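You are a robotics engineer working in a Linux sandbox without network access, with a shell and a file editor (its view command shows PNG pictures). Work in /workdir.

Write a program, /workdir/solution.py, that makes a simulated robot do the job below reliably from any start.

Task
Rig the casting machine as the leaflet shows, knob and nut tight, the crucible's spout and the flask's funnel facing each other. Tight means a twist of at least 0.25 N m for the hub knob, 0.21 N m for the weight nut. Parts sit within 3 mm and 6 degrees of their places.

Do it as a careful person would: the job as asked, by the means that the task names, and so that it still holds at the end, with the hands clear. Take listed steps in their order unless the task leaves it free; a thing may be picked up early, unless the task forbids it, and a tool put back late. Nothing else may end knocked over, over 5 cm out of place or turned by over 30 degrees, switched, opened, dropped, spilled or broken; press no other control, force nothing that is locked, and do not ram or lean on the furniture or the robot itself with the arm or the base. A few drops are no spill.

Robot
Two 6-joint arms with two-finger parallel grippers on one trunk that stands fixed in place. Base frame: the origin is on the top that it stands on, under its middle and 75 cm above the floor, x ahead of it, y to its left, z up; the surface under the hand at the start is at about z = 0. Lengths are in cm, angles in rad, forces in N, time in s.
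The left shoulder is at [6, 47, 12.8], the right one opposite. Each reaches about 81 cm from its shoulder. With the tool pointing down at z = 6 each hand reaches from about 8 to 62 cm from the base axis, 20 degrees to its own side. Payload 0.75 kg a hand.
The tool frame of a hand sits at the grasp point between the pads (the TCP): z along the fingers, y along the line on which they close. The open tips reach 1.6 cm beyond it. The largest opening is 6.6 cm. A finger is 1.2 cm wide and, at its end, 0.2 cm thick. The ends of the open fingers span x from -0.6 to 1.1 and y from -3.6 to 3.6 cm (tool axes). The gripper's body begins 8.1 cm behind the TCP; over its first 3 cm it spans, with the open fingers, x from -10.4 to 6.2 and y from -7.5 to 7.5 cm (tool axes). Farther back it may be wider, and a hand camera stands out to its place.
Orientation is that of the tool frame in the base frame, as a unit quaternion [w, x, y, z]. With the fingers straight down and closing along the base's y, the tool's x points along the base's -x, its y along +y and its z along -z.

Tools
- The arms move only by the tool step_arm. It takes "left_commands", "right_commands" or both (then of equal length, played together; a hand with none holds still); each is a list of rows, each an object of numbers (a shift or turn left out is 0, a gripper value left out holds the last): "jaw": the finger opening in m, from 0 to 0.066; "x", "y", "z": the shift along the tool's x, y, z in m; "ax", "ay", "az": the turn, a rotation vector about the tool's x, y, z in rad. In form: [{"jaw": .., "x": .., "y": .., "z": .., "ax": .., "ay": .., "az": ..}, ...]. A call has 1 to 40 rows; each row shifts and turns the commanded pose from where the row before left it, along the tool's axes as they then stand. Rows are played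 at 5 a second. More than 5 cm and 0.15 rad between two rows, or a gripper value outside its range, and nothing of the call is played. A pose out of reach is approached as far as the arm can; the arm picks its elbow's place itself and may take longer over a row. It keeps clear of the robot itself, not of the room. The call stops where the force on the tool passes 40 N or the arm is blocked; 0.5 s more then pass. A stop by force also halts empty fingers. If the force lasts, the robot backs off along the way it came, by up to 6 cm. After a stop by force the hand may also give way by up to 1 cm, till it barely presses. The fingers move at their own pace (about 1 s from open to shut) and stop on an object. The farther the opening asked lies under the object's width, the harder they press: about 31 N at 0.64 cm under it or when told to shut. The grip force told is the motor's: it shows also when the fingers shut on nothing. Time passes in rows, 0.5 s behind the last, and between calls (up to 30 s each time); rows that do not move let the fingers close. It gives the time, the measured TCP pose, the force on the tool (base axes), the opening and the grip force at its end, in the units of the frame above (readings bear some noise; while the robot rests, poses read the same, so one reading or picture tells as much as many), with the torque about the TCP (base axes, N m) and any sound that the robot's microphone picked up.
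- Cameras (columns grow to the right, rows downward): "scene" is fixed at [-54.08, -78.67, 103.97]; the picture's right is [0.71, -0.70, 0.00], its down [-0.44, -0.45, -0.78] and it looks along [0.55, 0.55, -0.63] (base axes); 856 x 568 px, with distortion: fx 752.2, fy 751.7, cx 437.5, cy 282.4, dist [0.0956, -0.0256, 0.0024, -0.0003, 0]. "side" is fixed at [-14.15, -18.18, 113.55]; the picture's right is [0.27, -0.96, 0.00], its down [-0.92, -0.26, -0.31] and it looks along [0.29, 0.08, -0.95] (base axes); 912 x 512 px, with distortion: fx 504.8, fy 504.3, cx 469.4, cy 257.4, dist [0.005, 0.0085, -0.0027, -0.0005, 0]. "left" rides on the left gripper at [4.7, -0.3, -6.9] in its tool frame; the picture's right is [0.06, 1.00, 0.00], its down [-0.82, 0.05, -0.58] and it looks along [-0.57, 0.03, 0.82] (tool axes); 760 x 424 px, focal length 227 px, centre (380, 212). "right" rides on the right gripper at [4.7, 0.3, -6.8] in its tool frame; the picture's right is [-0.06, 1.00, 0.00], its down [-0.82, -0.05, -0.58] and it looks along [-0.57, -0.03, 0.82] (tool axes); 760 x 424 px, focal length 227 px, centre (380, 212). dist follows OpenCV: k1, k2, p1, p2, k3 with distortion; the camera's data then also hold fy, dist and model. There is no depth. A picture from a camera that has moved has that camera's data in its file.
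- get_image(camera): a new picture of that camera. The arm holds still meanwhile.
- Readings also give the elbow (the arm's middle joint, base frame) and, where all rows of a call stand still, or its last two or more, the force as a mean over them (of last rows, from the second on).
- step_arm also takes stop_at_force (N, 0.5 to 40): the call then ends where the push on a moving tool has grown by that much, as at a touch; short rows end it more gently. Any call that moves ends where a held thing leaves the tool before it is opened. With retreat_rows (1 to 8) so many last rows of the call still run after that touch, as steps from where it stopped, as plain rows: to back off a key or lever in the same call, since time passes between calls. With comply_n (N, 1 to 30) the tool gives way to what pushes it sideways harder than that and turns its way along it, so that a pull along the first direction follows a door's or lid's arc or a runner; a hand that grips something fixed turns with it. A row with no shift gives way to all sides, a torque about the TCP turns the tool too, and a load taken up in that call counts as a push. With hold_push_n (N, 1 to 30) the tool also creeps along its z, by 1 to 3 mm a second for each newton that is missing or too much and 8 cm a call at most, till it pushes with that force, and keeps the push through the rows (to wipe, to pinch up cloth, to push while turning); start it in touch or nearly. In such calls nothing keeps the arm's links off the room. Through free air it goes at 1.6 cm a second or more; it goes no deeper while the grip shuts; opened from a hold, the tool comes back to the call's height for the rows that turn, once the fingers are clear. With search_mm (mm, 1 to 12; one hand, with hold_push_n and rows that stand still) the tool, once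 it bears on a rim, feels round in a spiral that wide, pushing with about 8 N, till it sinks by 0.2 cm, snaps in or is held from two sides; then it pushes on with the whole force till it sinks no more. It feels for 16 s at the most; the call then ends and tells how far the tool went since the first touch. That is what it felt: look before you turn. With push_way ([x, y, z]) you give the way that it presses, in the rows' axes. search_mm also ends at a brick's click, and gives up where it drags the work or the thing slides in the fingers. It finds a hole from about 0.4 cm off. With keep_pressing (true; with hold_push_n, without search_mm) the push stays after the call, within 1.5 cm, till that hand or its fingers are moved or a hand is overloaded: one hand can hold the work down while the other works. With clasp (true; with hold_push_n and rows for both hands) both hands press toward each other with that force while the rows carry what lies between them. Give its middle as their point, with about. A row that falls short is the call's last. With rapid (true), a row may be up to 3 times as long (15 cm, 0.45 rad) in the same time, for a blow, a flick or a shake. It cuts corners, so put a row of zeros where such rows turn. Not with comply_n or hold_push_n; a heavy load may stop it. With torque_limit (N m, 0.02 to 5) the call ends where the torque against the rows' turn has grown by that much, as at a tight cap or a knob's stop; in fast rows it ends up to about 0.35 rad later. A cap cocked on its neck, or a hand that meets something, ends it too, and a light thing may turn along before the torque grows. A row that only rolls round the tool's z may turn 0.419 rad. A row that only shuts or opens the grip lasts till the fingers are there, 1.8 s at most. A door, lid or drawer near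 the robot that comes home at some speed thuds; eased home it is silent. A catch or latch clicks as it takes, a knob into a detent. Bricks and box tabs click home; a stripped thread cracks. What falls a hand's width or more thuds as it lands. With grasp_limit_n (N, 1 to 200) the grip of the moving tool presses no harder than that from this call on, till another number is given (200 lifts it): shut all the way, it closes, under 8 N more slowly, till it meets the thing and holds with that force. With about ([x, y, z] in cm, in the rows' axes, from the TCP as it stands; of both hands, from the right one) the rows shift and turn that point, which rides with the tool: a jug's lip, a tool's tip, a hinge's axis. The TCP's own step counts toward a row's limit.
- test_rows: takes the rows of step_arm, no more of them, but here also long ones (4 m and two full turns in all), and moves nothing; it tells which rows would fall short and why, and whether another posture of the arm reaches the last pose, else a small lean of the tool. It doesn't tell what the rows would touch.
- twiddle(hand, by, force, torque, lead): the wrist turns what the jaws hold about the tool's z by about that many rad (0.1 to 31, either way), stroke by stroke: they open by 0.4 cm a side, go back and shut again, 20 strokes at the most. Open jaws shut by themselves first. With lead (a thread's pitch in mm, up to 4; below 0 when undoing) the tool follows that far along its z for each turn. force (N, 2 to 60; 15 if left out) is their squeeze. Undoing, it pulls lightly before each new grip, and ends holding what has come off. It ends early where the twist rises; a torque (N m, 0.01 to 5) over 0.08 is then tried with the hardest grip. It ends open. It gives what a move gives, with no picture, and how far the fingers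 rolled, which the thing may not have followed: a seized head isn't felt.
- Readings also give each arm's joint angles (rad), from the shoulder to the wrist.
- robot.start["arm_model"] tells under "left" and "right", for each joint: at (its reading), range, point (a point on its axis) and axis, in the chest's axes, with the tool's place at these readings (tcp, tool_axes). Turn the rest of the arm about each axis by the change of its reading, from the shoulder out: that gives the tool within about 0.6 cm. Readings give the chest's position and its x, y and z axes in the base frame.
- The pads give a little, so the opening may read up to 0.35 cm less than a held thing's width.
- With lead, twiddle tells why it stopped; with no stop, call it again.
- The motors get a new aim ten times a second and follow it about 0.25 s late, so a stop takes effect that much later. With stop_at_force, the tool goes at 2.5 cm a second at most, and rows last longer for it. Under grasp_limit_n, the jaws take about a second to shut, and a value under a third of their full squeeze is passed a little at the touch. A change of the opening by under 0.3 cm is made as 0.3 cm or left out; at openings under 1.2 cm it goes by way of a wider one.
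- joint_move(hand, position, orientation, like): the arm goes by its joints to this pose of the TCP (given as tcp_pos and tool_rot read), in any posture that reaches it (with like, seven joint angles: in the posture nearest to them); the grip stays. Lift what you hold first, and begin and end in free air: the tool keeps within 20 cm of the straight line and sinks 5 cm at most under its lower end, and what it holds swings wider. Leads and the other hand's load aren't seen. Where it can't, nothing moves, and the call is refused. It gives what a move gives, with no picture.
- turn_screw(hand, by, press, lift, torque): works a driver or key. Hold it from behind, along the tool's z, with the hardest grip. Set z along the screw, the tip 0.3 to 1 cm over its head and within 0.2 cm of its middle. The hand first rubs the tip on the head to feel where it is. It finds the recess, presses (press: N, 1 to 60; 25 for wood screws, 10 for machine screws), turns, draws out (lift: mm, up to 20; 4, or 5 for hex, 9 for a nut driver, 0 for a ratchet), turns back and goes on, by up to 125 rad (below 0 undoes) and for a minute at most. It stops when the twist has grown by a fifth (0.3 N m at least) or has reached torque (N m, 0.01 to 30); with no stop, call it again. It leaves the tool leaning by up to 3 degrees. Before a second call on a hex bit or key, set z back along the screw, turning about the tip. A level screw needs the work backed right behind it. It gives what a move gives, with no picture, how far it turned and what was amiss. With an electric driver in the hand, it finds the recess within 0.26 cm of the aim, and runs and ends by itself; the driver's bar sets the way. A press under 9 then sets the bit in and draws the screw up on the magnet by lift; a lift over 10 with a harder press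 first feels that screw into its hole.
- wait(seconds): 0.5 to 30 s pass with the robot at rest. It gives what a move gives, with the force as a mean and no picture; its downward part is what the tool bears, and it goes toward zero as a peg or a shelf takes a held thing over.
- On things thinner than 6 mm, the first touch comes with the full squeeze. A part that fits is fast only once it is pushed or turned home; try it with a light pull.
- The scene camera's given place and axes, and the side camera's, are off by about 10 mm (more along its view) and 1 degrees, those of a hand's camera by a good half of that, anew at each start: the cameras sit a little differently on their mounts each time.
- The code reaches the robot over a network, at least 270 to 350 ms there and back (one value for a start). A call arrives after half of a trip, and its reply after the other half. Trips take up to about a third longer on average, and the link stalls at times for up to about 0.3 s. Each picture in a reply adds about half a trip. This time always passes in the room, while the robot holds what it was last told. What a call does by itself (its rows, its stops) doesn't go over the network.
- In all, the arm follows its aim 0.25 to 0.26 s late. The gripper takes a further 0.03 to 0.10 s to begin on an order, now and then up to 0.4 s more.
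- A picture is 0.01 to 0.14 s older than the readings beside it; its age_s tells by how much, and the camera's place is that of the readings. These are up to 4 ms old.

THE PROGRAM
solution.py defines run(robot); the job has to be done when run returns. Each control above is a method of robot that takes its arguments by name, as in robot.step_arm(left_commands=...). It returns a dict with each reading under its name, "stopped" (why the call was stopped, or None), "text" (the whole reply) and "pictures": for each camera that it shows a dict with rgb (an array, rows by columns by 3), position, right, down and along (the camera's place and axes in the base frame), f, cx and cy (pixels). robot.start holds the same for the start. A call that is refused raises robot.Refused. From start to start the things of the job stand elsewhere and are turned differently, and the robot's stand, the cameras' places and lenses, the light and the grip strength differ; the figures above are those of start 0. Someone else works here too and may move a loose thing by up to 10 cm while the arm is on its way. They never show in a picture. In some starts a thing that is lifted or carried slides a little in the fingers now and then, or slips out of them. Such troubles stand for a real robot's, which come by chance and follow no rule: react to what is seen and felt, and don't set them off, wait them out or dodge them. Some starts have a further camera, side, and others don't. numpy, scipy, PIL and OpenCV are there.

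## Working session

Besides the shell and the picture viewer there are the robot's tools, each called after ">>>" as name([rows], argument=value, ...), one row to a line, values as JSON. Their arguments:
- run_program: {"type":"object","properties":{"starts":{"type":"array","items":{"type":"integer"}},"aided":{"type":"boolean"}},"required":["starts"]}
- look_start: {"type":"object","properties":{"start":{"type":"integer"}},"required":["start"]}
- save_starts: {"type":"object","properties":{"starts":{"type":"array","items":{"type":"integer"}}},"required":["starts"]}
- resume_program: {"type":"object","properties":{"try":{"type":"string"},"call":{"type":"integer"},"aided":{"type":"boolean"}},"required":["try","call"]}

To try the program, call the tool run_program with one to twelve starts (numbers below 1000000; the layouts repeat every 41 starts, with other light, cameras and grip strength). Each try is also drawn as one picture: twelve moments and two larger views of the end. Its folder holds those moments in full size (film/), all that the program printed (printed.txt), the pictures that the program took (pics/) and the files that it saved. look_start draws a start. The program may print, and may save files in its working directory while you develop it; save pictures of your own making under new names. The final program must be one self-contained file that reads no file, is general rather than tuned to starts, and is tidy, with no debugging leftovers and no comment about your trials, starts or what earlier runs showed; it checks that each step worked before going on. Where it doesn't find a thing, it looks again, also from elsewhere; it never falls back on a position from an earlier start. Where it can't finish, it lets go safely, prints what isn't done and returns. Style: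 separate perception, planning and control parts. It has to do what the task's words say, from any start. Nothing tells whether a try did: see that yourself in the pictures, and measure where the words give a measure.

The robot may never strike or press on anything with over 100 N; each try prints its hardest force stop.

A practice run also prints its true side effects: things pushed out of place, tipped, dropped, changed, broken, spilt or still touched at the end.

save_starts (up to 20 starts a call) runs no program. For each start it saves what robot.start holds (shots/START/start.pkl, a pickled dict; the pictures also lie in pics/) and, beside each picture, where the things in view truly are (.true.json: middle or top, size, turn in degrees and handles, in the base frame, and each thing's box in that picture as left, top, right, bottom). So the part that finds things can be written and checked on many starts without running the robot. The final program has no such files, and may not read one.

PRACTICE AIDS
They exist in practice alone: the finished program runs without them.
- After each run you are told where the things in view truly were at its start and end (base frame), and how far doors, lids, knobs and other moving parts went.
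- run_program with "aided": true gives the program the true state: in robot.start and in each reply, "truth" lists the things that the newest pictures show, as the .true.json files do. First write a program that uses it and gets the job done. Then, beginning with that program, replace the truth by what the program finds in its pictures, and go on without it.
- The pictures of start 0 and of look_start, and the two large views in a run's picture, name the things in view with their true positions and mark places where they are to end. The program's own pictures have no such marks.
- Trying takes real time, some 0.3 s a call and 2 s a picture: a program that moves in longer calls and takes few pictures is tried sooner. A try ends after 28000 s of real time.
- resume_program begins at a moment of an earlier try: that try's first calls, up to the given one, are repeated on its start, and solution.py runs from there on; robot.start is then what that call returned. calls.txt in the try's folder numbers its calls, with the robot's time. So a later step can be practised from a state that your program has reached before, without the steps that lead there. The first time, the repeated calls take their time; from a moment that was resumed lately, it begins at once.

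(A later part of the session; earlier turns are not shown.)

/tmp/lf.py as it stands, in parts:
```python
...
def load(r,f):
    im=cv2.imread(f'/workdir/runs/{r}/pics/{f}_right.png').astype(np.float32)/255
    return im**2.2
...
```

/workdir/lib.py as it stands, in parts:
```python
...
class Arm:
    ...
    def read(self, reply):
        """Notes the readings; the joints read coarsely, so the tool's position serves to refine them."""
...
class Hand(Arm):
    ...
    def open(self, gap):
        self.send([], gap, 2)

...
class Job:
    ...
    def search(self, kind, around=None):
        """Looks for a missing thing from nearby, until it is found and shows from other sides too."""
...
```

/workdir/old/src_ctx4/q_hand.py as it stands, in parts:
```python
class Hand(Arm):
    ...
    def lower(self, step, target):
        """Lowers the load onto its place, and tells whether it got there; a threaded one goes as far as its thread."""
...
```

```bash
cd /workdir && cat > /tmp/t.py <<'E'
import pickle,glob,re,sys,numpy as np
def records(folder):
    with open(folder+'/record.pkl','rb') as f:
        while True:
            try: yield pickle.load(f)
            except EOFError: return
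for d in sorted(glob.glob('runs/03[67]_start*')):
    it=records(d); s=next(it); yaws={}; ev=[]
    for n,(name,kw,r) in enumerate(it,1):
        for t in r.get('truth') or []:
            if 'knob' in t['name'] or 'nut' in t['name']: yaws[t['name']]=(t['yaw'],t['centre'][2])
        if name=='get_image' and ev and ev[-1].get('after') is None: ev[-1]['after']=dict(yaws)
        if kw.get('torque_limit'):
            side='left' if 'left_commands' in kw else 'right'
            m=re.search(r'row (\d+)',r['stopped'] or '')
            ev.append(dict(n=n,lim=kw['torque_limit'],row=m and int(m.group(1)),rows=len(kw[side+'_commands']),before=dict(yaws),gap=r[side+'_finger_gap'],T=r[side+'_ft_torque'][2],after=None,txt=r['text']))
        if 'sound' in r.get('text','').lower() or 'heard' in r.get('text','').lower():
            m=re.search(r'(sound|heard)[^\n]*',r['text'],re.I); print('   ',n,m.group(0)[:100])
    out=[]
    for i,e in enumerate(ev):
        if e['lim']>0.2:
            k='hub knob' if e['gap']>3.2 else 'weight nut'
            p=ev[i-1]
            dy=lambda e: (e['before'][k][0]-e['after'][k][0]+180)%360-180 if e['after'] and k in e['before'] else np.nan
            out.append('%s prev(row %s, %.0f deg) last(lim %.2f row %s/%d, %.0f deg, T %.2f)'%(k[-4:],p['row'],dy(p),e['lim'],e['row'],e['rows'],dy(e),e['T']))
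    print(d[5:],' | '.join(out))
E
./py /tmp/t.py
```

```text
    749 heard: thud
036_start33 knob prev(row 8, 0 deg) last(lim 0.35 row 11/21, 0 deg, T -0.05) |  nut prev(row 34, 0 deg) last(lim 0.31 row None/21, 0 deg, T -0.05) |  nut prev(row None, 0 deg) last(lim 0.31 row 5/21, 0 deg, T 0.09)
    732 heard: thud
036_start35 knob prev(row 7, 0 deg) last(lim 0.35 row 12/21, 0 deg, T -0.11) |  nut prev(row 22, 0 deg) last(lim 0.31 row 14/21, 0 deg, T -0.04)
036_start37 knob prev(row 30, -1 deg) last(lim 0.35 row 9/21, 0 deg, T -0.05) |  nut prev(row 27, -1 deg) last(lim 0.31 row 17/21, 0 deg, T -0.11)
    767 heard: thud
036_start38 knob prev(row 9, 0 deg) last(lim 0.35 row 8/21, 0 deg, T -0.11) |  nut prev(row 26, 0 deg) last(lim 0.31 row 13/21, 0 deg, T 0.03)
036_start39 knob prev(row 27, 0 deg) last(lim 0.35 row 9/21, 0 deg, T -0.06) |  nut prev(row 21, 0 deg) last(lim 0.31 row 21/21, 0 deg, T 0.09)
036_start48 knob prev(row 8, 0 deg) last(lim 0.35 row 12/21, 0 deg, T -0.08) |  nut prev(row 29, 0 deg) last(lim 0.31 row 12/21, 0 deg, T -0.08)
036_start50 knob prev(row 13, 0 deg) last(lim 0.35 row 4/21, 0 deg, T 0.04) |  nut prev(row 20, 0 deg) last(lim 0.31 row None/21, 0 deg, T -0.01) |  nut prev(row None, 0 deg) last(lim 0.31 row 5/21, 0 deg, T 0.00)
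036_start63 knob prev(row 28, -1 deg) last(lim 0.35 row 9/21, 0 deg, T 0.04) |  nut prev(row 11, 0 deg) last(lim 0.31 row 21/21, 0 deg, T 0.06)
037_start82 knob prev(row 27, 0 deg) last(lim 0.35 row 10/21, 0 deg, T -0.01) |  nut prev(row 14, 0 deg) last(lim 0.31 row 17/21, 0 deg, T 0.04)
037_start83 knob prev(row 32, 0 deg) last(lim 0.35 row 9/21, 0 deg, T -0.11) |  nut prev(row 29, 0 deg) last(lim 0.31 row 21/21, 0 deg, T -0.02)
037_start84 knob prev(row 5, 0 deg) last(lim 0.35 row 14/21, 0 deg, T 0.01) |  nut prev(row 15, 0 deg) last(lim 0.31 row None/21, 0 deg, T 0.30) |  nut prev(row None, 0 deg) last(lim 0.31 row 3/21, 0 deg, T -0.10)
037_start85 knob prev(row 8, 0 deg) last(lim 0.35 row None/21, 0 deg, T 0.38) | knob prev(row None, 0 deg) last(lim 0.35 row 4/21, 0 deg, T -0.30) |  nut prev(row 16, 0 deg) last(lim 0.31 row 20/21, 0 deg, T -0.04)
037_start86 knob prev(row 8, 0 deg) last(lim 0.35 row 6/21, 0 deg, T 0.00) |  nut prev(row 22, 0 deg) last(lim 0.31 row None/21, 0 deg, T 0.31) |  nut prev(row None, 0 deg) last(lim 0.31 row 4/21, 0 deg, T -0.22)
    476 heard: thud
    630 heard: thud
037_start87 knob prev(row 5, 0 deg) last(lim 0.35 row 6/21, 0 deg, T -0.20) |  nut prev(row 9, 0 deg) last(lim 0.31 row 14/21, 0 deg, T -0.06)
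037_start88 knob prev(row 12, 0 deg) last(lim 0.35 row 13/21, 0 deg, T -0.04) |  nut prev(row 28, 0 deg) last(lim 0.31 row None/21, 0 deg, T 0.32) |  nut prev(row None, 0 deg) last(lim 0.31 row 21/21, 0 deg, T -0.03)
037_start90 knob prev(row 3, 0 deg) last(lim 0.35 row 10/21, 0 deg, T -0.03) |  nut prev(row 20, 0 deg) last(lim 0.31 row None/21, 0 deg, T 0.33) |  nut prev(row None, 0 deg) last(lim 0.31 row 3/21, 0 deg, T -0.15)
```

```bash
cd /workdir && python3 - <<'E'
s=open('/tmp/t.py').read()
s=s.replace("        for t in r.get('truth')","        old=dict(yaws)\n        for t in r.get('truth')").replace("before=dict(yaws)","before=old").replace("print('   ',n,m.group(0)[:100])","pass")
s=s.replace("T %.2f)'%(","T %.2f, gap %.2f)'%(").replace("dy(e),e['T']))","dy(e),e['T'],e['gap']))")
open('/tmp/t.py','w').write(s)
E
./py /tmp/t.py
```

```text
036_start33 knob prev(row 8, 49 deg) last(lim 0.35 row 11/21, 15 deg, T -0.05, gap 3.82) |  nut prev(row 34, -145 deg) last(lim 0.31 row None/21, 15 deg, T -0.05, gap 2.78) |  nut prev(row None, 15 deg) last(lim 0.31 row 5/21, 5 deg, T 0.09, gap 2.78)
036_start35 knob prev(row 7, 41 deg) last(lim 0.35 row 12/21, 11 deg, T -0.11, gap 3.60) |  nut prev(row 22, 130 deg) last(lim 0.31 row 14/21, 20 deg, T -0.04, gap 2.88)
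036_start37 knob prev(row 30, -166 deg) last(lim 0.35 row 9/21, 12 deg, T -0.05, gap 3.78) |  nut prev(row 27, 178 deg) last(lim 0.31 row 17/21, 19 deg, T -0.11, gap 2.69)
036_start38 knob prev(row 9, 53 deg) last(lim 0.35 row 8/21, 11 deg, T -0.11, gap 3.83) |  nut prev(row 26, 154 deg) last(lim 0.31 row 13/21, 19 deg, T 0.03, gap 2.89)
036_start39 knob prev(row 27, 174 deg) last(lim 0.35 row 9/21, 12 deg, T -0.06, gap 3.69) |  nut prev(row 21, 133 deg) last(lim 0.31 row 21/21, 15 deg, T 0.09, gap 2.70)
036_start48 knob prev(row 8, 42 deg) last(lim 0.35 row 12/21, 10 deg, T -0.08, gap 3.60) |  nut prev(row 29, 179 deg) last(lim 0.31 row 12/21, 18 deg, T -0.08, gap 2.88)
036_start50 knob prev(row 13, 82 deg) last(lim 0.35 row 4/21, 5 deg, T 0.04, gap 3.64) |  nut prev(row 20, 132 deg) last(lim 0.31 row None/21, 16 deg, T -0.01, gap 2.81) |  nut prev(row None, 16 deg) last(lim 0.31 row 5/21, 6 deg, T 0.00, gap 2.81)
036_start63 knob prev(row 28, -180 deg) last(lim 0.35 row 9/21, 12 deg, T 0.04, gap 3.88) |  nut prev(row 11, 66 deg) last(lim 0.31 row 21/21, 17 deg, T 0.06, gap 2.70)
037_start82 knob prev(row 27, 173 deg) last(lim 0.35 row 10/21, 12 deg, T -0.01, gap 3.58) |  nut prev(row 14, 87 deg) last(lim 0.31 row 17/21, 17 deg, T 0.04, gap 2.70)
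037_start83 knob prev(row 32, -160 deg) last(lim 0.35 row 9/21, 13 deg, T -0.11, gap 3.84) |  nut prev(row 29, -166 deg) last(lim 0.31 row 21/21, 13 deg, T -0.02, gap 2.72)
037_start84 knob prev(row 5, 21 deg) last(lim 0.35 row 14/21, 6 deg, T 0.01, gap 3.56) |  nut prev(row 15, 94 deg) last(lim 0.31 row None/21, 14 deg, T 0.30, gap 2.71) |  nut prev(row None, 14 deg) last(lim 0.31 row 3/21, 4 deg, T -0.10, gap 2.87)
037_start85 knob prev(row 8, 41 deg) last(lim 0.35 row None/21, 13 deg, T 0.38, gap 3.59) | knob prev(row None, 13 deg) last(lim 0.35 row 4/21, 2 deg, T -0.30, gap 3.88) |  nut prev(row 16, 98 deg) last(lim 0.31 row 20/21, 23 deg, T -0.04, gap 2.70)
037_start86 knob prev(row 8, 47 deg) last(lim 0.35 row 6/21, 7 deg, T 0.00, gap 3.73) |  nut prev(row 22, 145 deg) last(lim 0.31 row None/21, 13 deg, T 0.31, gap 2.70) |  nut prev(row None, 13 deg) last(lim 0.31 row 4/21, 4 deg, T -0.22, gap 2.90)
037_start87 knob prev(row 5, 29 deg) last(lim 0.35 row 6/21, 7 deg, T -0.20, gap 3.56) |  nut prev(row 9, 52 deg) last(lim 0.31 row 14/21, 17 deg, T -0.06, gap 2.70)
037_start88 knob prev(row 12, 73 deg) last(lim 0.35 row 13/21, 12 deg, T -0.04, gap 3.59) |  nut prev(row 28, -173 deg) last(lim 0.31 row None/21, 14 deg, T 0.32, gap 2.70) |  nut prev(row None, 14 deg) last(lim 0.31 row 21/21, 4 deg, T -0.03, gap 2.70)
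037_start90 knob prev(row 3, 11 deg) last(lim 0.35 row 10/21, 14 deg, T -0.03, gap 3.62) |  nut prev(row 20, 134 deg) last(lim 0.31 row None/21, 13 deg, T 0.33, gap 2.68) |  nut prev(row None, 13 deg) last(lim 0.31 row 3/21, 3 deg, T -0.15, gap 2.88)
```

```bash
cd /workdir && cat src/a_head.py src/b1_shape.py src/b2_kinematics.py src/c_models.py
```

```text
"""Rigs the centrifugal casting machine as its leaflet shows.

Lengths are in cm, angles in rad unless a name says otherwise; a pose is a 4 x 4 matrix.
"""
import collections
import contextlib
import copy
import functools
import itertools

import cv2
import numpy as np
from scipy.spatial import ConvexHull, cKDTree
from scipy.spatial.transform import Rotation

cv2.setNumThreads(1)


# ======================================================================================
# Geometry
# ======================================================================================

X, Y, Z = np.eye(3)
FINGERS_DOWN = np.diag([-1.0, 1.0, -1.0])


def unit(v):
    v = np.asarray(v, float)
    return v / np.maximum(np.linalg.norm(v, axis=-1, keepdims=True), 1e-12)


def wrap(angle):
    return (angle + np.pi) % (2 * np.pi) - np.pi


def turn(rotvec):
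    return cv2.Rodrigues(np.asarray(rotvec, float))[0]


def rotvec_of(matrix):
    return Rotation.from_matrix(matrix[:3, :3]).as_rotvec()


def pose(position=(0, 0, 0), rotation=None):
    out = np.eye(4)
    out[:3, 3] = position
    if rotation is not None:
        out[:3, :3] = rotation
    return out


def inverse(t):
    return pose(-t[:3, :3].T @ t[:3, 3], t[:3, :3].T)


def apply(t, points):
    return np.asarray(points, float) @ t[:3, :3].T + t[:3, 3]


def shifted(t, shift):
    return pose(t[:3, 3] + shift, t[:3, :3])


def lifted(poses, by):
    return pose(by * Z) @ poses


def backed(tools, by):
    """Tool poses drawn back along their own axes."""
    return tools @ pose(-by * Z)


def nudged(t, change):
    """A pose shifted, and turned about its own origin, by six numbers in the outer axes."""
    return pose(t[:3, 3] + change[:3], turn(change[3:]) @ t[:3, :3])


def carried(lever):
    """The matrix that turns a body's nudge into the nudge of a point at the lever's end."""
    return np.block([[np.eye(3), np.cross(np.eye(3), lever).T], [np.zeros((3, 3)), np.eye(3)]])


def difference(a, b):
    return np.r_[a[:3, 3] - b[:3, 3], rotvec_of(a[:3, :3] @ b[:3, :3].T)]


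def swing(a, b):
    """The least rotation that takes direction a to direction b, as a rotation vector."""
    axis = np.cross(unit(a), unit(b))
    angle = np.arctan2(np.linalg.norm(axis), unit(a) @ unit(b))
    if np.linalg.norm(axis) < 1e-9:
        axis = np.cross(a, X if abs(unit(a)[0]) < 0.9 else Y)
    return unit(axis) * angle


def angle_between(a, b):
    return float(np.linalg.norm(swing(a, b)))


def heading(v):
    return float(np.arctan2(v[1], v[0]))


def tilt(t):
    return angle_between(t[:3, 2], Z)


def tool_pose(position, yaw, lean=(0, 0, 0)):
    """Fingers down, turned by yaw about the vertical and then leaned by a rotation vector."""
    return pose(position, turn(lean) @ turn(yaw * Z) @ FINGERS_DOWN)


def yaw_and_lean(tool):
    lean = swing(-Z, tool[:3, 2])
    return heading(turn(-lean) @ -tool[:3, 0]), lean


class Shape:
    """A rigid body: convex solids with hollows, and the edges that a camera may see of it."""

    SIDES = 24

    def __init__(self, spacing=0.1):
        self.spacing = spacing
        self.solids, self.hulls, self.cones = [], [], []
        self.points, self.tangents = np.zeros((0, 3)), np.zeros((0, 3))

    def line(self, a, b):
        a, b = np.array(a, float), np.array(b, float)
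        count = max(2, int(round(np.linalg.norm(b - a) / self.spacing)))
        self.add_edge(a + np.outer((np.arange(count) + 0.5) / count, b - a), np.tile(unit(b - a), (count, 1)))

    def loop(self, corners):
        for a, b in zip(corners, np.roll(corners, -1, axis=0)):
            self.line(a, b)

    def box_edges(self, near, far):
        self.loop(near)
        self.loop(far)
        for a, b in zip(near, far):
            self.line(a, b)

    def circle(self, radius, z, frame=np.eye(4)):
        count = max(16, int(2 * np.pi * radius / self.spacing))
        a = np.arange(count) * 2 * np.pi / count
        self.add_edge(apply(frame, np.c_[radius * np.cos(a), radius * np.sin(a), np.full(count, z)]),
                      np.c_[-np.sin(a), np.cos(a), np.zeros(count)] @ frame[:3, :3].T)

    def add_edge(self, points, tangents):
        self.points, self.tangents = np.vstack([self.points, points]), np.vstack([self.tangents, tangents])

    def turned(self, profile, frame=np.eye(4), outer=False):
        """The corners of a polyhedron that stands for a turned profile of (radius, z)."""
        a = np.arange(self.SIDES) * 2 * np.pi / self.SIDES
        grow = 1 / np.cos(np.pi / self.SIDES) if outer else 1
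        return apply(frame, np.vstack([np.c_[grow * r * np.cos(a), grow * r * np.sin(a), np.full(a.size, z)]
                                       for r, z in profile]))

    def lathe(self, profile, frame=np.eye(4), rims=(), limbs=(), hollows=()):
        """A turned solid; rims and limbs number the profile's corners and sides that show as edges."""
        self.solid(self.turned(profile, frame), hollows)
        for i in rims:
            self.circle(*profile[i], frame)
        self.cones += [(frame, profile[i], profile[i + 1]) for i in limbs]

    def bore(self, radius, z0, z1, frame=np.eye(4)):
        return self.turned([(radius, z0 - 0.01), (radius, z1 + 0.01)], frame, outer=True)

    def block(self, low, high, hollows=()):
        """A box; gives its bottom corners and its top corners."""
        foot = np.array([[low[0], low[1]], [high[0], low[1]], [high[0], high[1]], [low[0], high[1]]], float)
        bottom, top = np.c_[foot, np.full(4, low[2])], np.c_[foot, np.full(4, high[2])]
        self.solid(np.vstack([bottom, top]), hollows)
        return bottom, top

    def solid(self, corners, hollows=()):
        middle = (corners.min(axis=0) + corners.max(axis=0)) / 2
        radius = np.linalg.norm(corners - middle, axis=1).max()
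        self.solids.append((middle, radius, self.faces(corners), [self.faces(h) for h in hollows]))
        self.hulls.append(corners)

    @staticmethod
    def faces(corners):
        return np.unique(ConvexHull(corners).equations.round(5), axis=0).astype(np.float32)

    def ball(self):
        """The middle and the radius of a ball around the whole body."""
        corners = np.vstack(self.hulls + [self.points])
        middle = (corners.min(axis=0) + corners.max(axis=0)) / 2
        return middle, np.linalg.norm(corners - middle, axis=1).max()

    def skin(self):
        """Points all over the outside of the solids, about 0.4 cm apart."""
        points = []
        for corners in self.hulls:
            for a, b, c in corners[ConvexHull(corners).simplices]:
                count = int(max(np.linalg.norm(b - a), np.linalg.norm(c - a), np.linalg.norm(c - b)) / 0.3) + 1
                u, v = np.array(np.triu_indices(count + 1)) / count
                points.append(a + np.outer(u, b - a) + np.outer(1 - v, c - a))
        points = np.vstack(points)
        return points[np.unique(np.round(points / 0.4), axis=0, return_index=True)[1]]

    def clearance(self, poses, points):
        """For each of an array of poses, how far the body stays from the points and from the table."""
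        gaps = np.full(len(poses), 5.0)
        for (middle, radius, faces, _), corners in zip(self.solids, self.hulls):
            gaps = np.minimum(gaps, (poses[:, 2, :3] @ corners.T).min(axis=1) + poses[:, 2, 3])
            for i, near in enumerate(points.query_ball_point(poses[:, :3, :3] @ middle + poses[:, :3, 3], radius + 2)):
                if near:
                    local = (points.data[near] - poses[i, :3, 3]) @ poses[i, :3, :3]
                    gaps[i] = min(gaps[i], (local @ faces[:, :3].T + faces[:, 3]).max(axis=1).min())
        return gaps

    def lowest(self, rotation):
        """The height of the lowest point over the origin when the body is so turned."""
        return min((corners @ rotation[2]).min() for corners in self.hulls)

    def edges(self, eye):
        """Points on the edges and on the limbs as seen from eye, with their directions."""
        points, tangents = [self.points], [self.tangents]
        for frame, (r0, z0), (r1, z1) in self.cones:
            e = apply(inverse(frame), eye)
            ratio = (r0 + (r1 - r0) * (e[2] - z0) / (z1 - z0)) / max(np.hypot(e[0], e[1]), 1e-6)
            if abs(ratio) < 1:
                count = max(2, int(abs(z1 - z0) / self.spacing))
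                for a in heading(e) + np.array([-1, 1]) * np.arccos(ratio):
                    p, q = apply(frame, [[r * np.cos(a), r * np.sin(a), z] for r, z in ((r0, z0), (r1, z1))])
                    points.append(p + np.outer((np.arange(count) + 0.5) / count, q - p))
                    tangents.append(np.tile(unit(q - p), (count, 1)))
        return np.vstack(points), np.vstack(tangents)

    def hides(self, eye, points, least=0.04):
        """Which of the points this body hides from eye (all in the body's own frame)."""
        rays = (points - eye).astype(np.float32)
        length = np.linalg.norm(rays, axis=1)
        hidden = np.zeros(len(points), bool)
        for middle, radius, faces, hollows in self.solids:
            to = middle - eye
            along = np.clip(rays @ to / length, 0, length)
            near = np.flatnonzero(~hidden & (to @ to - 2 * along * (rays @ to) / length + along ** 2 < radius ** 2))
            if near.size:
                enter, leave = self.span(faces, eye, rays[near], 0.0, 1.0)
                inside = np.maximum(leave - enter, 0)
                for hollow in hollows:
                    a, b = self.span(hollow, eye, rays[near], enter, leave)
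                    inside -= np.maximum(b - a, 0)
                hidden[near] = inside * length[near] > least
        return hidden

    @staticmethod
    def span(faces, eye, rays, enter, leave):
        rate = rays @ faces[:, :3].T
        rate[np.abs(rate) < 1e-9] = 1e-9
        at = -(faces[:, :3] @ eye.astype(np.float32) + faces[:, 3]) / rate
        return (np.maximum(np.where(rate < 0, at, -np.inf).max(axis=1), enter),
                np.minimum(np.where(rate > 0, at, np.inf).min(axis=1), leave))


class Kinematics:
    """One arm's chain of six turning joints, from the model that the robot gives."""

    JOINTS = [0, 1, 3, 4, 5, 6]
    STRETCH, FOLD, SWING, BEND, ROLL = 59.6, 17.0, (-1.0, 1.333), (0.3, 2.12), 2.93

    def __init__(self, start, side):
        model = start["arm_model"][side]
        chest = pose(start["chest position"], np.array(start["chest axes"]).T)
        self.rest = np.array(model["at"])[self.JOINTS]
        self.points = apply(chest, np.array(model["point"])[self.JOINTS])
        self.axes = unit(np.array(model["axis"])[self.JOINTS] @ chest[:3, :3].T)
        self.tool = chest @ pose(model["tcp"], Rotation.from_matrix(np.array(model["tool_axes"]).T).as_matrix())
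        self.shoulder = self.points[1]
        self.upper, self.fore, self.hand = np.linalg.norm(np.diff([*self.points[[1, 2, 4]], self.tool[:3, 3]], axis=0), axis=1)

    def corrected(self, errors):
        """This chain with six offsets of its joints, a shift and a lean of its foot, and a misplaced tool."""
        foot = nudged(pose(self.shoulder), np.r_[errors[6:11], 0]) @ pose(-self.shoulder)
        true = copy.copy(self)
        true.rest, true.points, true.axes = self.rest - errors[:6], apply(foot, self.points), self.axes @ foot[:3, :3].T
        true.tool = foot @ self.tool @ nudged(np.eye(4), errors[11:])
        true.shoulder = true.points[1]
        return true

    def forward(self, q):
        """The tool's pose and the Jacobian at joint angles q."""
        t = np.eye(4)
        axes, points = [], []
        for axis, point, change in zip(self.axes, self.points, q - self.rest):
            axes.append(t[:3, :3] @ axis)
            points.append(apply(t, point))
            r = turn(axis * change)
            t = t @ pose(point - r @ point, r)
        t = t @ self.tool
        return t, np.vstack([np.cross(axes, t[:3, 3] - np.array(points)).T, np.array(axes).T])

    def solve(self, goal, q):
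        """Joint angles for a tool pose, starting from the nearby posture q."""
        q = np.array(q, float)
        for _ in range(25):
            t, jacobian = self.forward(q)
            error = np.r_[goal[:3, 3] - t[:3, 3], rotvec_of(goal[:3, :3] @ t[:3, :3].T)]
            if np.abs(error).max() < 1e-5:
                break
            q += np.clip(np.linalg.solve(jacobian.T @ jacobian + 1e-6 * np.eye(6), jacobian.T @ error), -0.2, 0.2)
        return q

    def wrist(self, tools):
        return tools[..., :3, 3] - self.hand * tools[..., :3, 2]

    def bearing(self, tool):
        return heading(self.wrist(tool) - self.shoulder)

    @property
    def fences(self):
        """The normals of the two upright planes through the shoulder past which the arm would meet the robot's body."""
        inward = unit(np.cross(self.axes[0], self.points[4] - self.shoulder))
        return np.array([way * turn(self.axes[0] * (limit - self.rest[0])) @ inward for way, limit in zip((1, -1), self.SWING)])

    def wrist_angles(self, tools):
        """How far the hand is bent from the forearm, and how far it is rolled, for an array of poses."""
        to = self.wrist(tools) - self.shoulder
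        span, out = np.linalg.norm(to, axis=-1), np.hypot(to[..., 0], to[..., 1])
        cosine = (span ** 2 + self.fore ** 2 - self.upper ** 2) / (2 * span * self.fore)
        slope = np.arctan2(out, to[..., 2]) + np.arccos(np.clip(cosine, -1, 1))
        forearm = unit(to * [1, 1, 0]) * np.sin(slope)[..., None] + Z * np.cos(slope)[..., None]
        x, y, z = np.moveaxis(np.einsum("...i,...ij->...j", forearm, tools[..., :3, :3]), -1, 0)
        return np.arccos(np.clip(z, -1, 1)), np.arctan2(-y, -x)

    def leeway(self, tools):
        """How far each pose lies inside the arm's reach; a tenth of a radian at the wrist counts as 1 cm."""
        to, (bend, roll) = self.wrist(tools) - self.shoulder, self.wrist_angles(tools)
        return np.min([self.STRETCH - np.linalg.norm(to, axis=-1), np.hypot(to[..., 0], to[..., 1]) - self.FOLD,
                       (to @ self.fences.T).min(axis=-1), 10 * (bend - self.BEND[0]), 10 * (self.BEND[1] - bend),
                       10 * (self.ROLL - abs(roll))], axis=0)

    def roll(self, tool):
        """How far the tool is turned about the vertical from the arm's own plane."""
        wrist_roll = self.wrist_angles(tool)[1]
        return wrist_roll + wrap(yaw_and_lean(tool)[0] - self.bearing(tool) - wrist_roll)

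    def path(self, start, goal, step, step_angle):
        """Poses along the straight line, with the wrist rolling the way that its range allows."""
        lean0, lean1 = yaw_and_lean(start)[1], yaw_and_lean(goal)[1]
        roll0, roll1 = self.roll(start), self.roll(goal)
        swept = abs(roll1 - roll0 + wrap(self.bearing(goal) - self.bearing(start))) + np.linalg.norm(lean1 - lean0)
        count = int(max(1, np.ceil(np.linalg.norm(goal[:3, 3] - start[:3, 3]) / step), np.ceil(swept / step_angle)))
        poses = []
        for s in np.arange(1, count + 1) / count:
            position, lean = (1 - s) * start[:3, 3] + s * goal[:3, 3], (1 - s) * lean0 + s * lean1
            bearing = self.bearing(tool_pose(position, 0, lean))
            poses.append(tool_pose(position, bearing + (1 - s) * roll0 + s * roll1, lean))
        return poses


# ======================================================================================
# What the things look like
#
# Each body's origin is the middle of its underside. The machine's x axis runs from the
# spindle toward the flask, and every part's x axis lies that way once it is mounted.
# ======================================================================================

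HUB_TOP, SPINDLE_TOP = 6.2, 9.6
SOCKET, SOCKET_TOP = np.array([5.19, -3.65]), 3.55
BAR_THICKNESS, BAR_BALANCE, DRIVE_PIN = 1.2, 3.0, -2.5
STUD, STUD_TOP = -11.5, 6.8
CARRIAGE_AT, CRADLE_AT, PLATE_AT, PIN_SPREAD = 7.2, 14.2, 17.3, 1.4
PIN_HOLES = [pose([x, 0, 0]) for x in (-PIN_SPREAD, PIN_SPREAD)]
CARD_SLOPE, CARD_HEIGHT = 3.0, 27.0
FLASK_END, ROD_SHAFT, PAD = 2.745, 7.7, 0.35
THREAD = 0.15 / (2 * np.pi)
ALONG_X = turn(Y * np.pi / 2)


def base_shape():
    s = Shape(0.2)
    s.lathe([(7.6, 0), (7.6, 0.58)], rims=(0, 1))
    s.lathe([(5.04, 0.58), (4.86, 4.0), (4.5, 4.7), (3.8, 5.0)], limbs=(0,))
    s.lathe([(3.18, 5.0), (3.18, HUB_TOP - 0.13), (3.05, HUB_TOP)], rims=(1,))
    s.lathe([(0.49, HUB_TOP), (0.49, SPINDLE_TOP - 0.1), (0.39, SPINDLE_TOP)], rims=(2,), limbs=(0,))
    s.lathe([(0.27, HUB_TOP), (0.27, 7.0)], pose([DRIVE_PIN, 0, 0]), rims=(0,), limbs=(0,))
    socket = pose([*SOCKET, 0])
    s.lathe([(0.9, 0.58), (0.9, SOCKET_TOP)], socket, rims=(1,), limbs=(0,), hollows=[s.bore(0.475, 1, SOCKET_TOP, socket)])
    s.circle(0.475, SOCKET_TOP, socket)
    for angle in np.radians([-90, -135, 135, 45]):
        s.circle(0.42, 0.78, pose([6.5 * np.cos(angle), 6.5 * np.sin(angle), 0]))
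    return s


def bar_shape():
    s, t, drive = Shape(0.2), BAR_THICKNESS, pose([DRIVE_PIN, 0, 0])
    _, top = s.block((-14.2, -1.81, 0), (PLATE_AT + 0.5, 1.81, t), [s.bore(0.51, 0, t), s.bore(0.31, 0, t, drive)])
    for i in (0, 2, 3):
        s.line(top[i], top[(i + 1) % 4])
    s.circle(0.51, t)
    s.circle(0.31, t, drive)
    bottom, top = s.block((PLATE_AT - 0.03, -2.68, t), (PLATE_AT + 0.48, 2.68, 7.37))
    s.loop(top)
    for a, b in zip(bottom, top):
        s.line(a, b)
    s.lathe([(0.39, t), (0.39, STUD_TOP - 0.08), (0.31, STUD_TOP)], pose([STUD, 0, 0]), rims=(0, 2), limbs=(0,))
    for x in np.add.outer([CARRIAGE_AT, CRADLE_AT], [-PIN_SPREAD, PIN_SPREAD]).flat:
        s.lathe([(0.285, t), (0.285, t + 0.8)], pose([x, 0, 0]), rims=(0,), limbs=(0,))
    return s


def ring_shape(profile, hole, rims, limbs=(0,), boss=None):
    s, height = Shape(), profile[-1][1]
    s.lathe(profile, rims=rims, limbs=limbs, hollows=[s.bore(hole, 0, height)])
    s.circle(hole, height)
    if boss:
        s.lathe([(boss, 0), (boss, profile[0][1])], rims=(0,), limbs=(0,), hollows=[s.bore(hole, 0, height)])
    return s


def washer_shape():
    return ring_shape([(1.49, 0), (1.49, 0.78), (1.47, 0.8)], 0.57, rims=(2,), limbs=())


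def weight_shape():
    return ring_shape([(2.28, 0.05), (2.28, 1.3), (2.24, 1.38)], 0.49, rims=(0, 2))


def knob_shape():
    return ring_shape([(2.0, 0.85), (2.0, 2.05), (1.86, 2.2)], 0.68, rims=(0, 1, 2), boss=1.15)


def nut_shape():
    return ring_shape([(1.48, 0.52), (1.48, 1.55), (1.45, 1.6)], 0.44, rims=(0, 2), boss=0.88)


def with_pin_holes(s):
    for hole in PIN_HOLES:
        s.circle(0.35, 0.9, hole)
    return s


def carriage_shape():
    s = with_pin_holes(Shape())
    s.box_edges(*s.block((-2.4, -2.4, 0), (2.4, 2.4, 0.9), [s.bore(0.35, 0, 0.9, hole) for hole in PIN_HOLES]))
    s.lathe([(2.22, 0.9), (2.22, 1.77), (2.19, 1.8)], rims=(1,), limbs=(0,), hollows=[s.bore(1.8, 0.9, 1.8)])
    s.circle(1.8, 1.8)
    return s


def cradle_shape():
    s = with_pin_holes(Shape())
    s.block((-2.4, -2.6, 0), (2.4, 2.6, 0.9), [s.bore(0.35, 0, 0.9, hole) for hole in PIN_HOLES])
    section = np.array([(-2.6, 0), (-2.6, 2.7), (-0.82, 0.9), (0.82, 0.9), (2.6, 2.7), (2.6, 0)])
    for way in (-1, 1):
        s.solid(np.array([(x, way * y, z) for x in (-2.4, 2.4) for y, z in ((0.82, 0.9), (2.6, 0.9), (2.6, 2.7))]))
    s.box_edges(np.c_[np.full(6, -2.4), section], np.c_[np.full(6, 2.4), section])
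    return s


def flask_shape():
    s = Shape()
    s.lathe([(2.49, -FLASK_END), (2.49, FLASK_END)], pose(rotation=ALONG_X), rims=(0, 1), limbs=(0,))
    return s


def with_spout(s):
    s.lathe([(0.69, 2.3), (0.69, 3.82)], pose([0, 0, 2.82], ALONG_X), rims=(1,), limbs=(0,))
    return s


def crucible_shape():
    s = Shape()
    well = [s.turned([(1.28, 0.68), (2.04, 3.71)], outer=True)]
    s.lathe([(1.57, 0), (1.9, 2.5)], rims=(0,), limbs=(0,), hollows=well)
    s.lathe([(1.9, 2.5), (2.43, 3.67), (2.35, 3.7)], rims=(1,), hollows=well)
    s.circle(2.03, 3.7)
    s.circle(1.28, 0.68)
    return with_spout(s)


def rod_shape():
    s = Shape()
    s.lathe([(0.7, ROD_SHAFT), (0.7, 9.82), (0.55, 10)], rims=(0, 1), limbs=(0,))
    s.lathe([(0.4, 0.1), (0.4, ROD_SHAFT)], rims=(0,), limbs=(0,))
    s.lathe([(0.3, 0), (0.4, 0.1)])
    return s


def finger_edges(gap):
    """The fingers' sharp outline, in the tool's frame."""
    s = Shape()
    for way in (-1, 1):
        front, back, outer, heel, shin = ([x, way * (gap / 2 + y), z] for x, y, z in (
            (0.865, 0, 1.6), (-0.105, 0, 1.6), (0.865, 0.13, 1.6), (-2.66, 0.72, -5.4), (1.78, 2.225, -3.0)))
        s.line(front, back)
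        s.line(back, heel)
        s.line(outer, shin)
    return s


@functools.lru_cache(maxsize=8)
def finger_solids(gap):
    """The fingers, a little enlarged, as far as they block the hand camera's view."""
    blade = [(0.95, -0.06, 1.68), (-0.19, -0.06, 1.68), (0.95, 0.2, 1.68), (-0.19, 0.2, 1.68),
             (-2.76, 0.62, -5.4), (2.3, 0.5, -5.4), (2.4, 3.4, -5.4), (-2.76, 3.4, -5.4)]
    root = [(x, y, z) for y in (0.55, 3.4) for x, z in ((0.4, -3), (1.9, -3.2), (2.5, -3.8), (2.8, -4.6), (2.8, -9),
                                                        (-2.8, -9), (-2.8, -5.5))]
    s = Shape()
    for way in (-1, 1):
        for corners in (blade, root):
            s.solid((np.array(corners) + [0, gap / 2, 0]) * [1, way, 1])
    return s


def finger_sweep(width, gap):
    """The room that the fingers take as they open from width to gap."""
    s = Shape()
    for way in (-1, 1):
        s.solid(np.array([(x, way * y, z) for back, front, thick, z in ((-0.15, 0.92, 0.2, 1.6), (-1.85, 1.9, 2.3, -3))
                          for x in (back, front) for y in (width / 2, gap / 2 + thick)]))
        s.block((-3.3, way * (width / 2), -8), (2.7, way * (gap / 2 + 2.5), -3))
    return s


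def hand_shape():
    """The gripper behind its fingers: rail, camera, the bracket opposite to it, and wrist."""
    s = Shape()
    s.block((-3, -7.5, -11), (2.8, 7.5, -7.9))
    s.block((2, -1.3, -10), (6.5, 1.3, -6.8))
    s.solid(np.array([(x, y, z) for x, z in ((-2, -7.9), (-10.6, -9.8), (-10.6, -16), (-2, -16)) for y in (-3, 3)]))
    s.block((-3.5, -3.5, -24), (3.5, 3.5, -11))
    return s


HAND = hand_shape()
SEEN, BARE, WOOD, RED, GREEN, BLUE, YELLOW, GREY, PALE, DARK = 1 << np.arange(10, dtype=np.uint16)


class Kind:
    """A sort of thing.

    colour is the flag that most of it shows, patch the length and width that it covers at the height
    level when it stands on the table, period the turn about its z after which it looks the same, and
    steepest the tilt up to which it is sought. If only a small feature tells how it is turned, telltale
    is that feature's shape and the number of turns at which to try it.
    """

    def __init__(self, name, shape, colour, patch, level, period=2 * np.pi, steepest=4.0, count=1, telltale=None):
        self.name, self.shape, self.colour, self.patch, self.level = name, shape, colour, patch, level
        self.period, self.steepest, self.count, self.telltale = period, steepest, count, telltale
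        self.core = shape.hulls[0].mean(axis=0)


BASE = Kind("base", base_shape(), GREEN, (13, 13), 0.6)
BAR = Kind("casting arm", bar_shape(), GREY, (30, 3.5), 1.5, steepest=0)
WASHER = Kind("washer", washer_shape(), PALE, (2.6, 2.6), 1.2, period=0, steepest=1.6)
KNOB = Kind("hub knob", knob_shape(), DARK, (3.6, 3.6), 2.0, period=0)
WEIGHT = Kind("weight", weight_shape(), RED, (4, 4), 1.4, period=0, steepest=1.6, count=3)
NUT = Kind("weight nut", nut_shape(), YELLOW, (2.6, 2.6), 1.6, period=0)
CARRIAGE = Kind("carriage", carriage_shape(), BLUE, (4.6, 4.6), 1.2, period=np.pi, telltale=(with_pin_holes(Shape()), 2))
CRADLE = Kind("cradle", cradle_shape(), DARK, (4.8, 4.8), 1.4, period=np.pi)
FLASK = Kind("flask", flask_shape(), GREY, (5, 5), 2.8, period=np.pi, steepest=1.6)
CRUCIBLE = Kind("crucible", crucible_shape(), GREY, (4.2, 4.2), 3.0, telltale=(with_spout(Shape()), 24))
ROD = Kind("stop rod", rod_shape(), YELLOW, (1.4, 1.4), 9.8, period=0, steepest=1.6)
PARTS = BAR, WEIGHT, CARRIAGE, ROD, NUT, CRUCIBLE, CRADLE, KNOB, FLASK, WASHER
```

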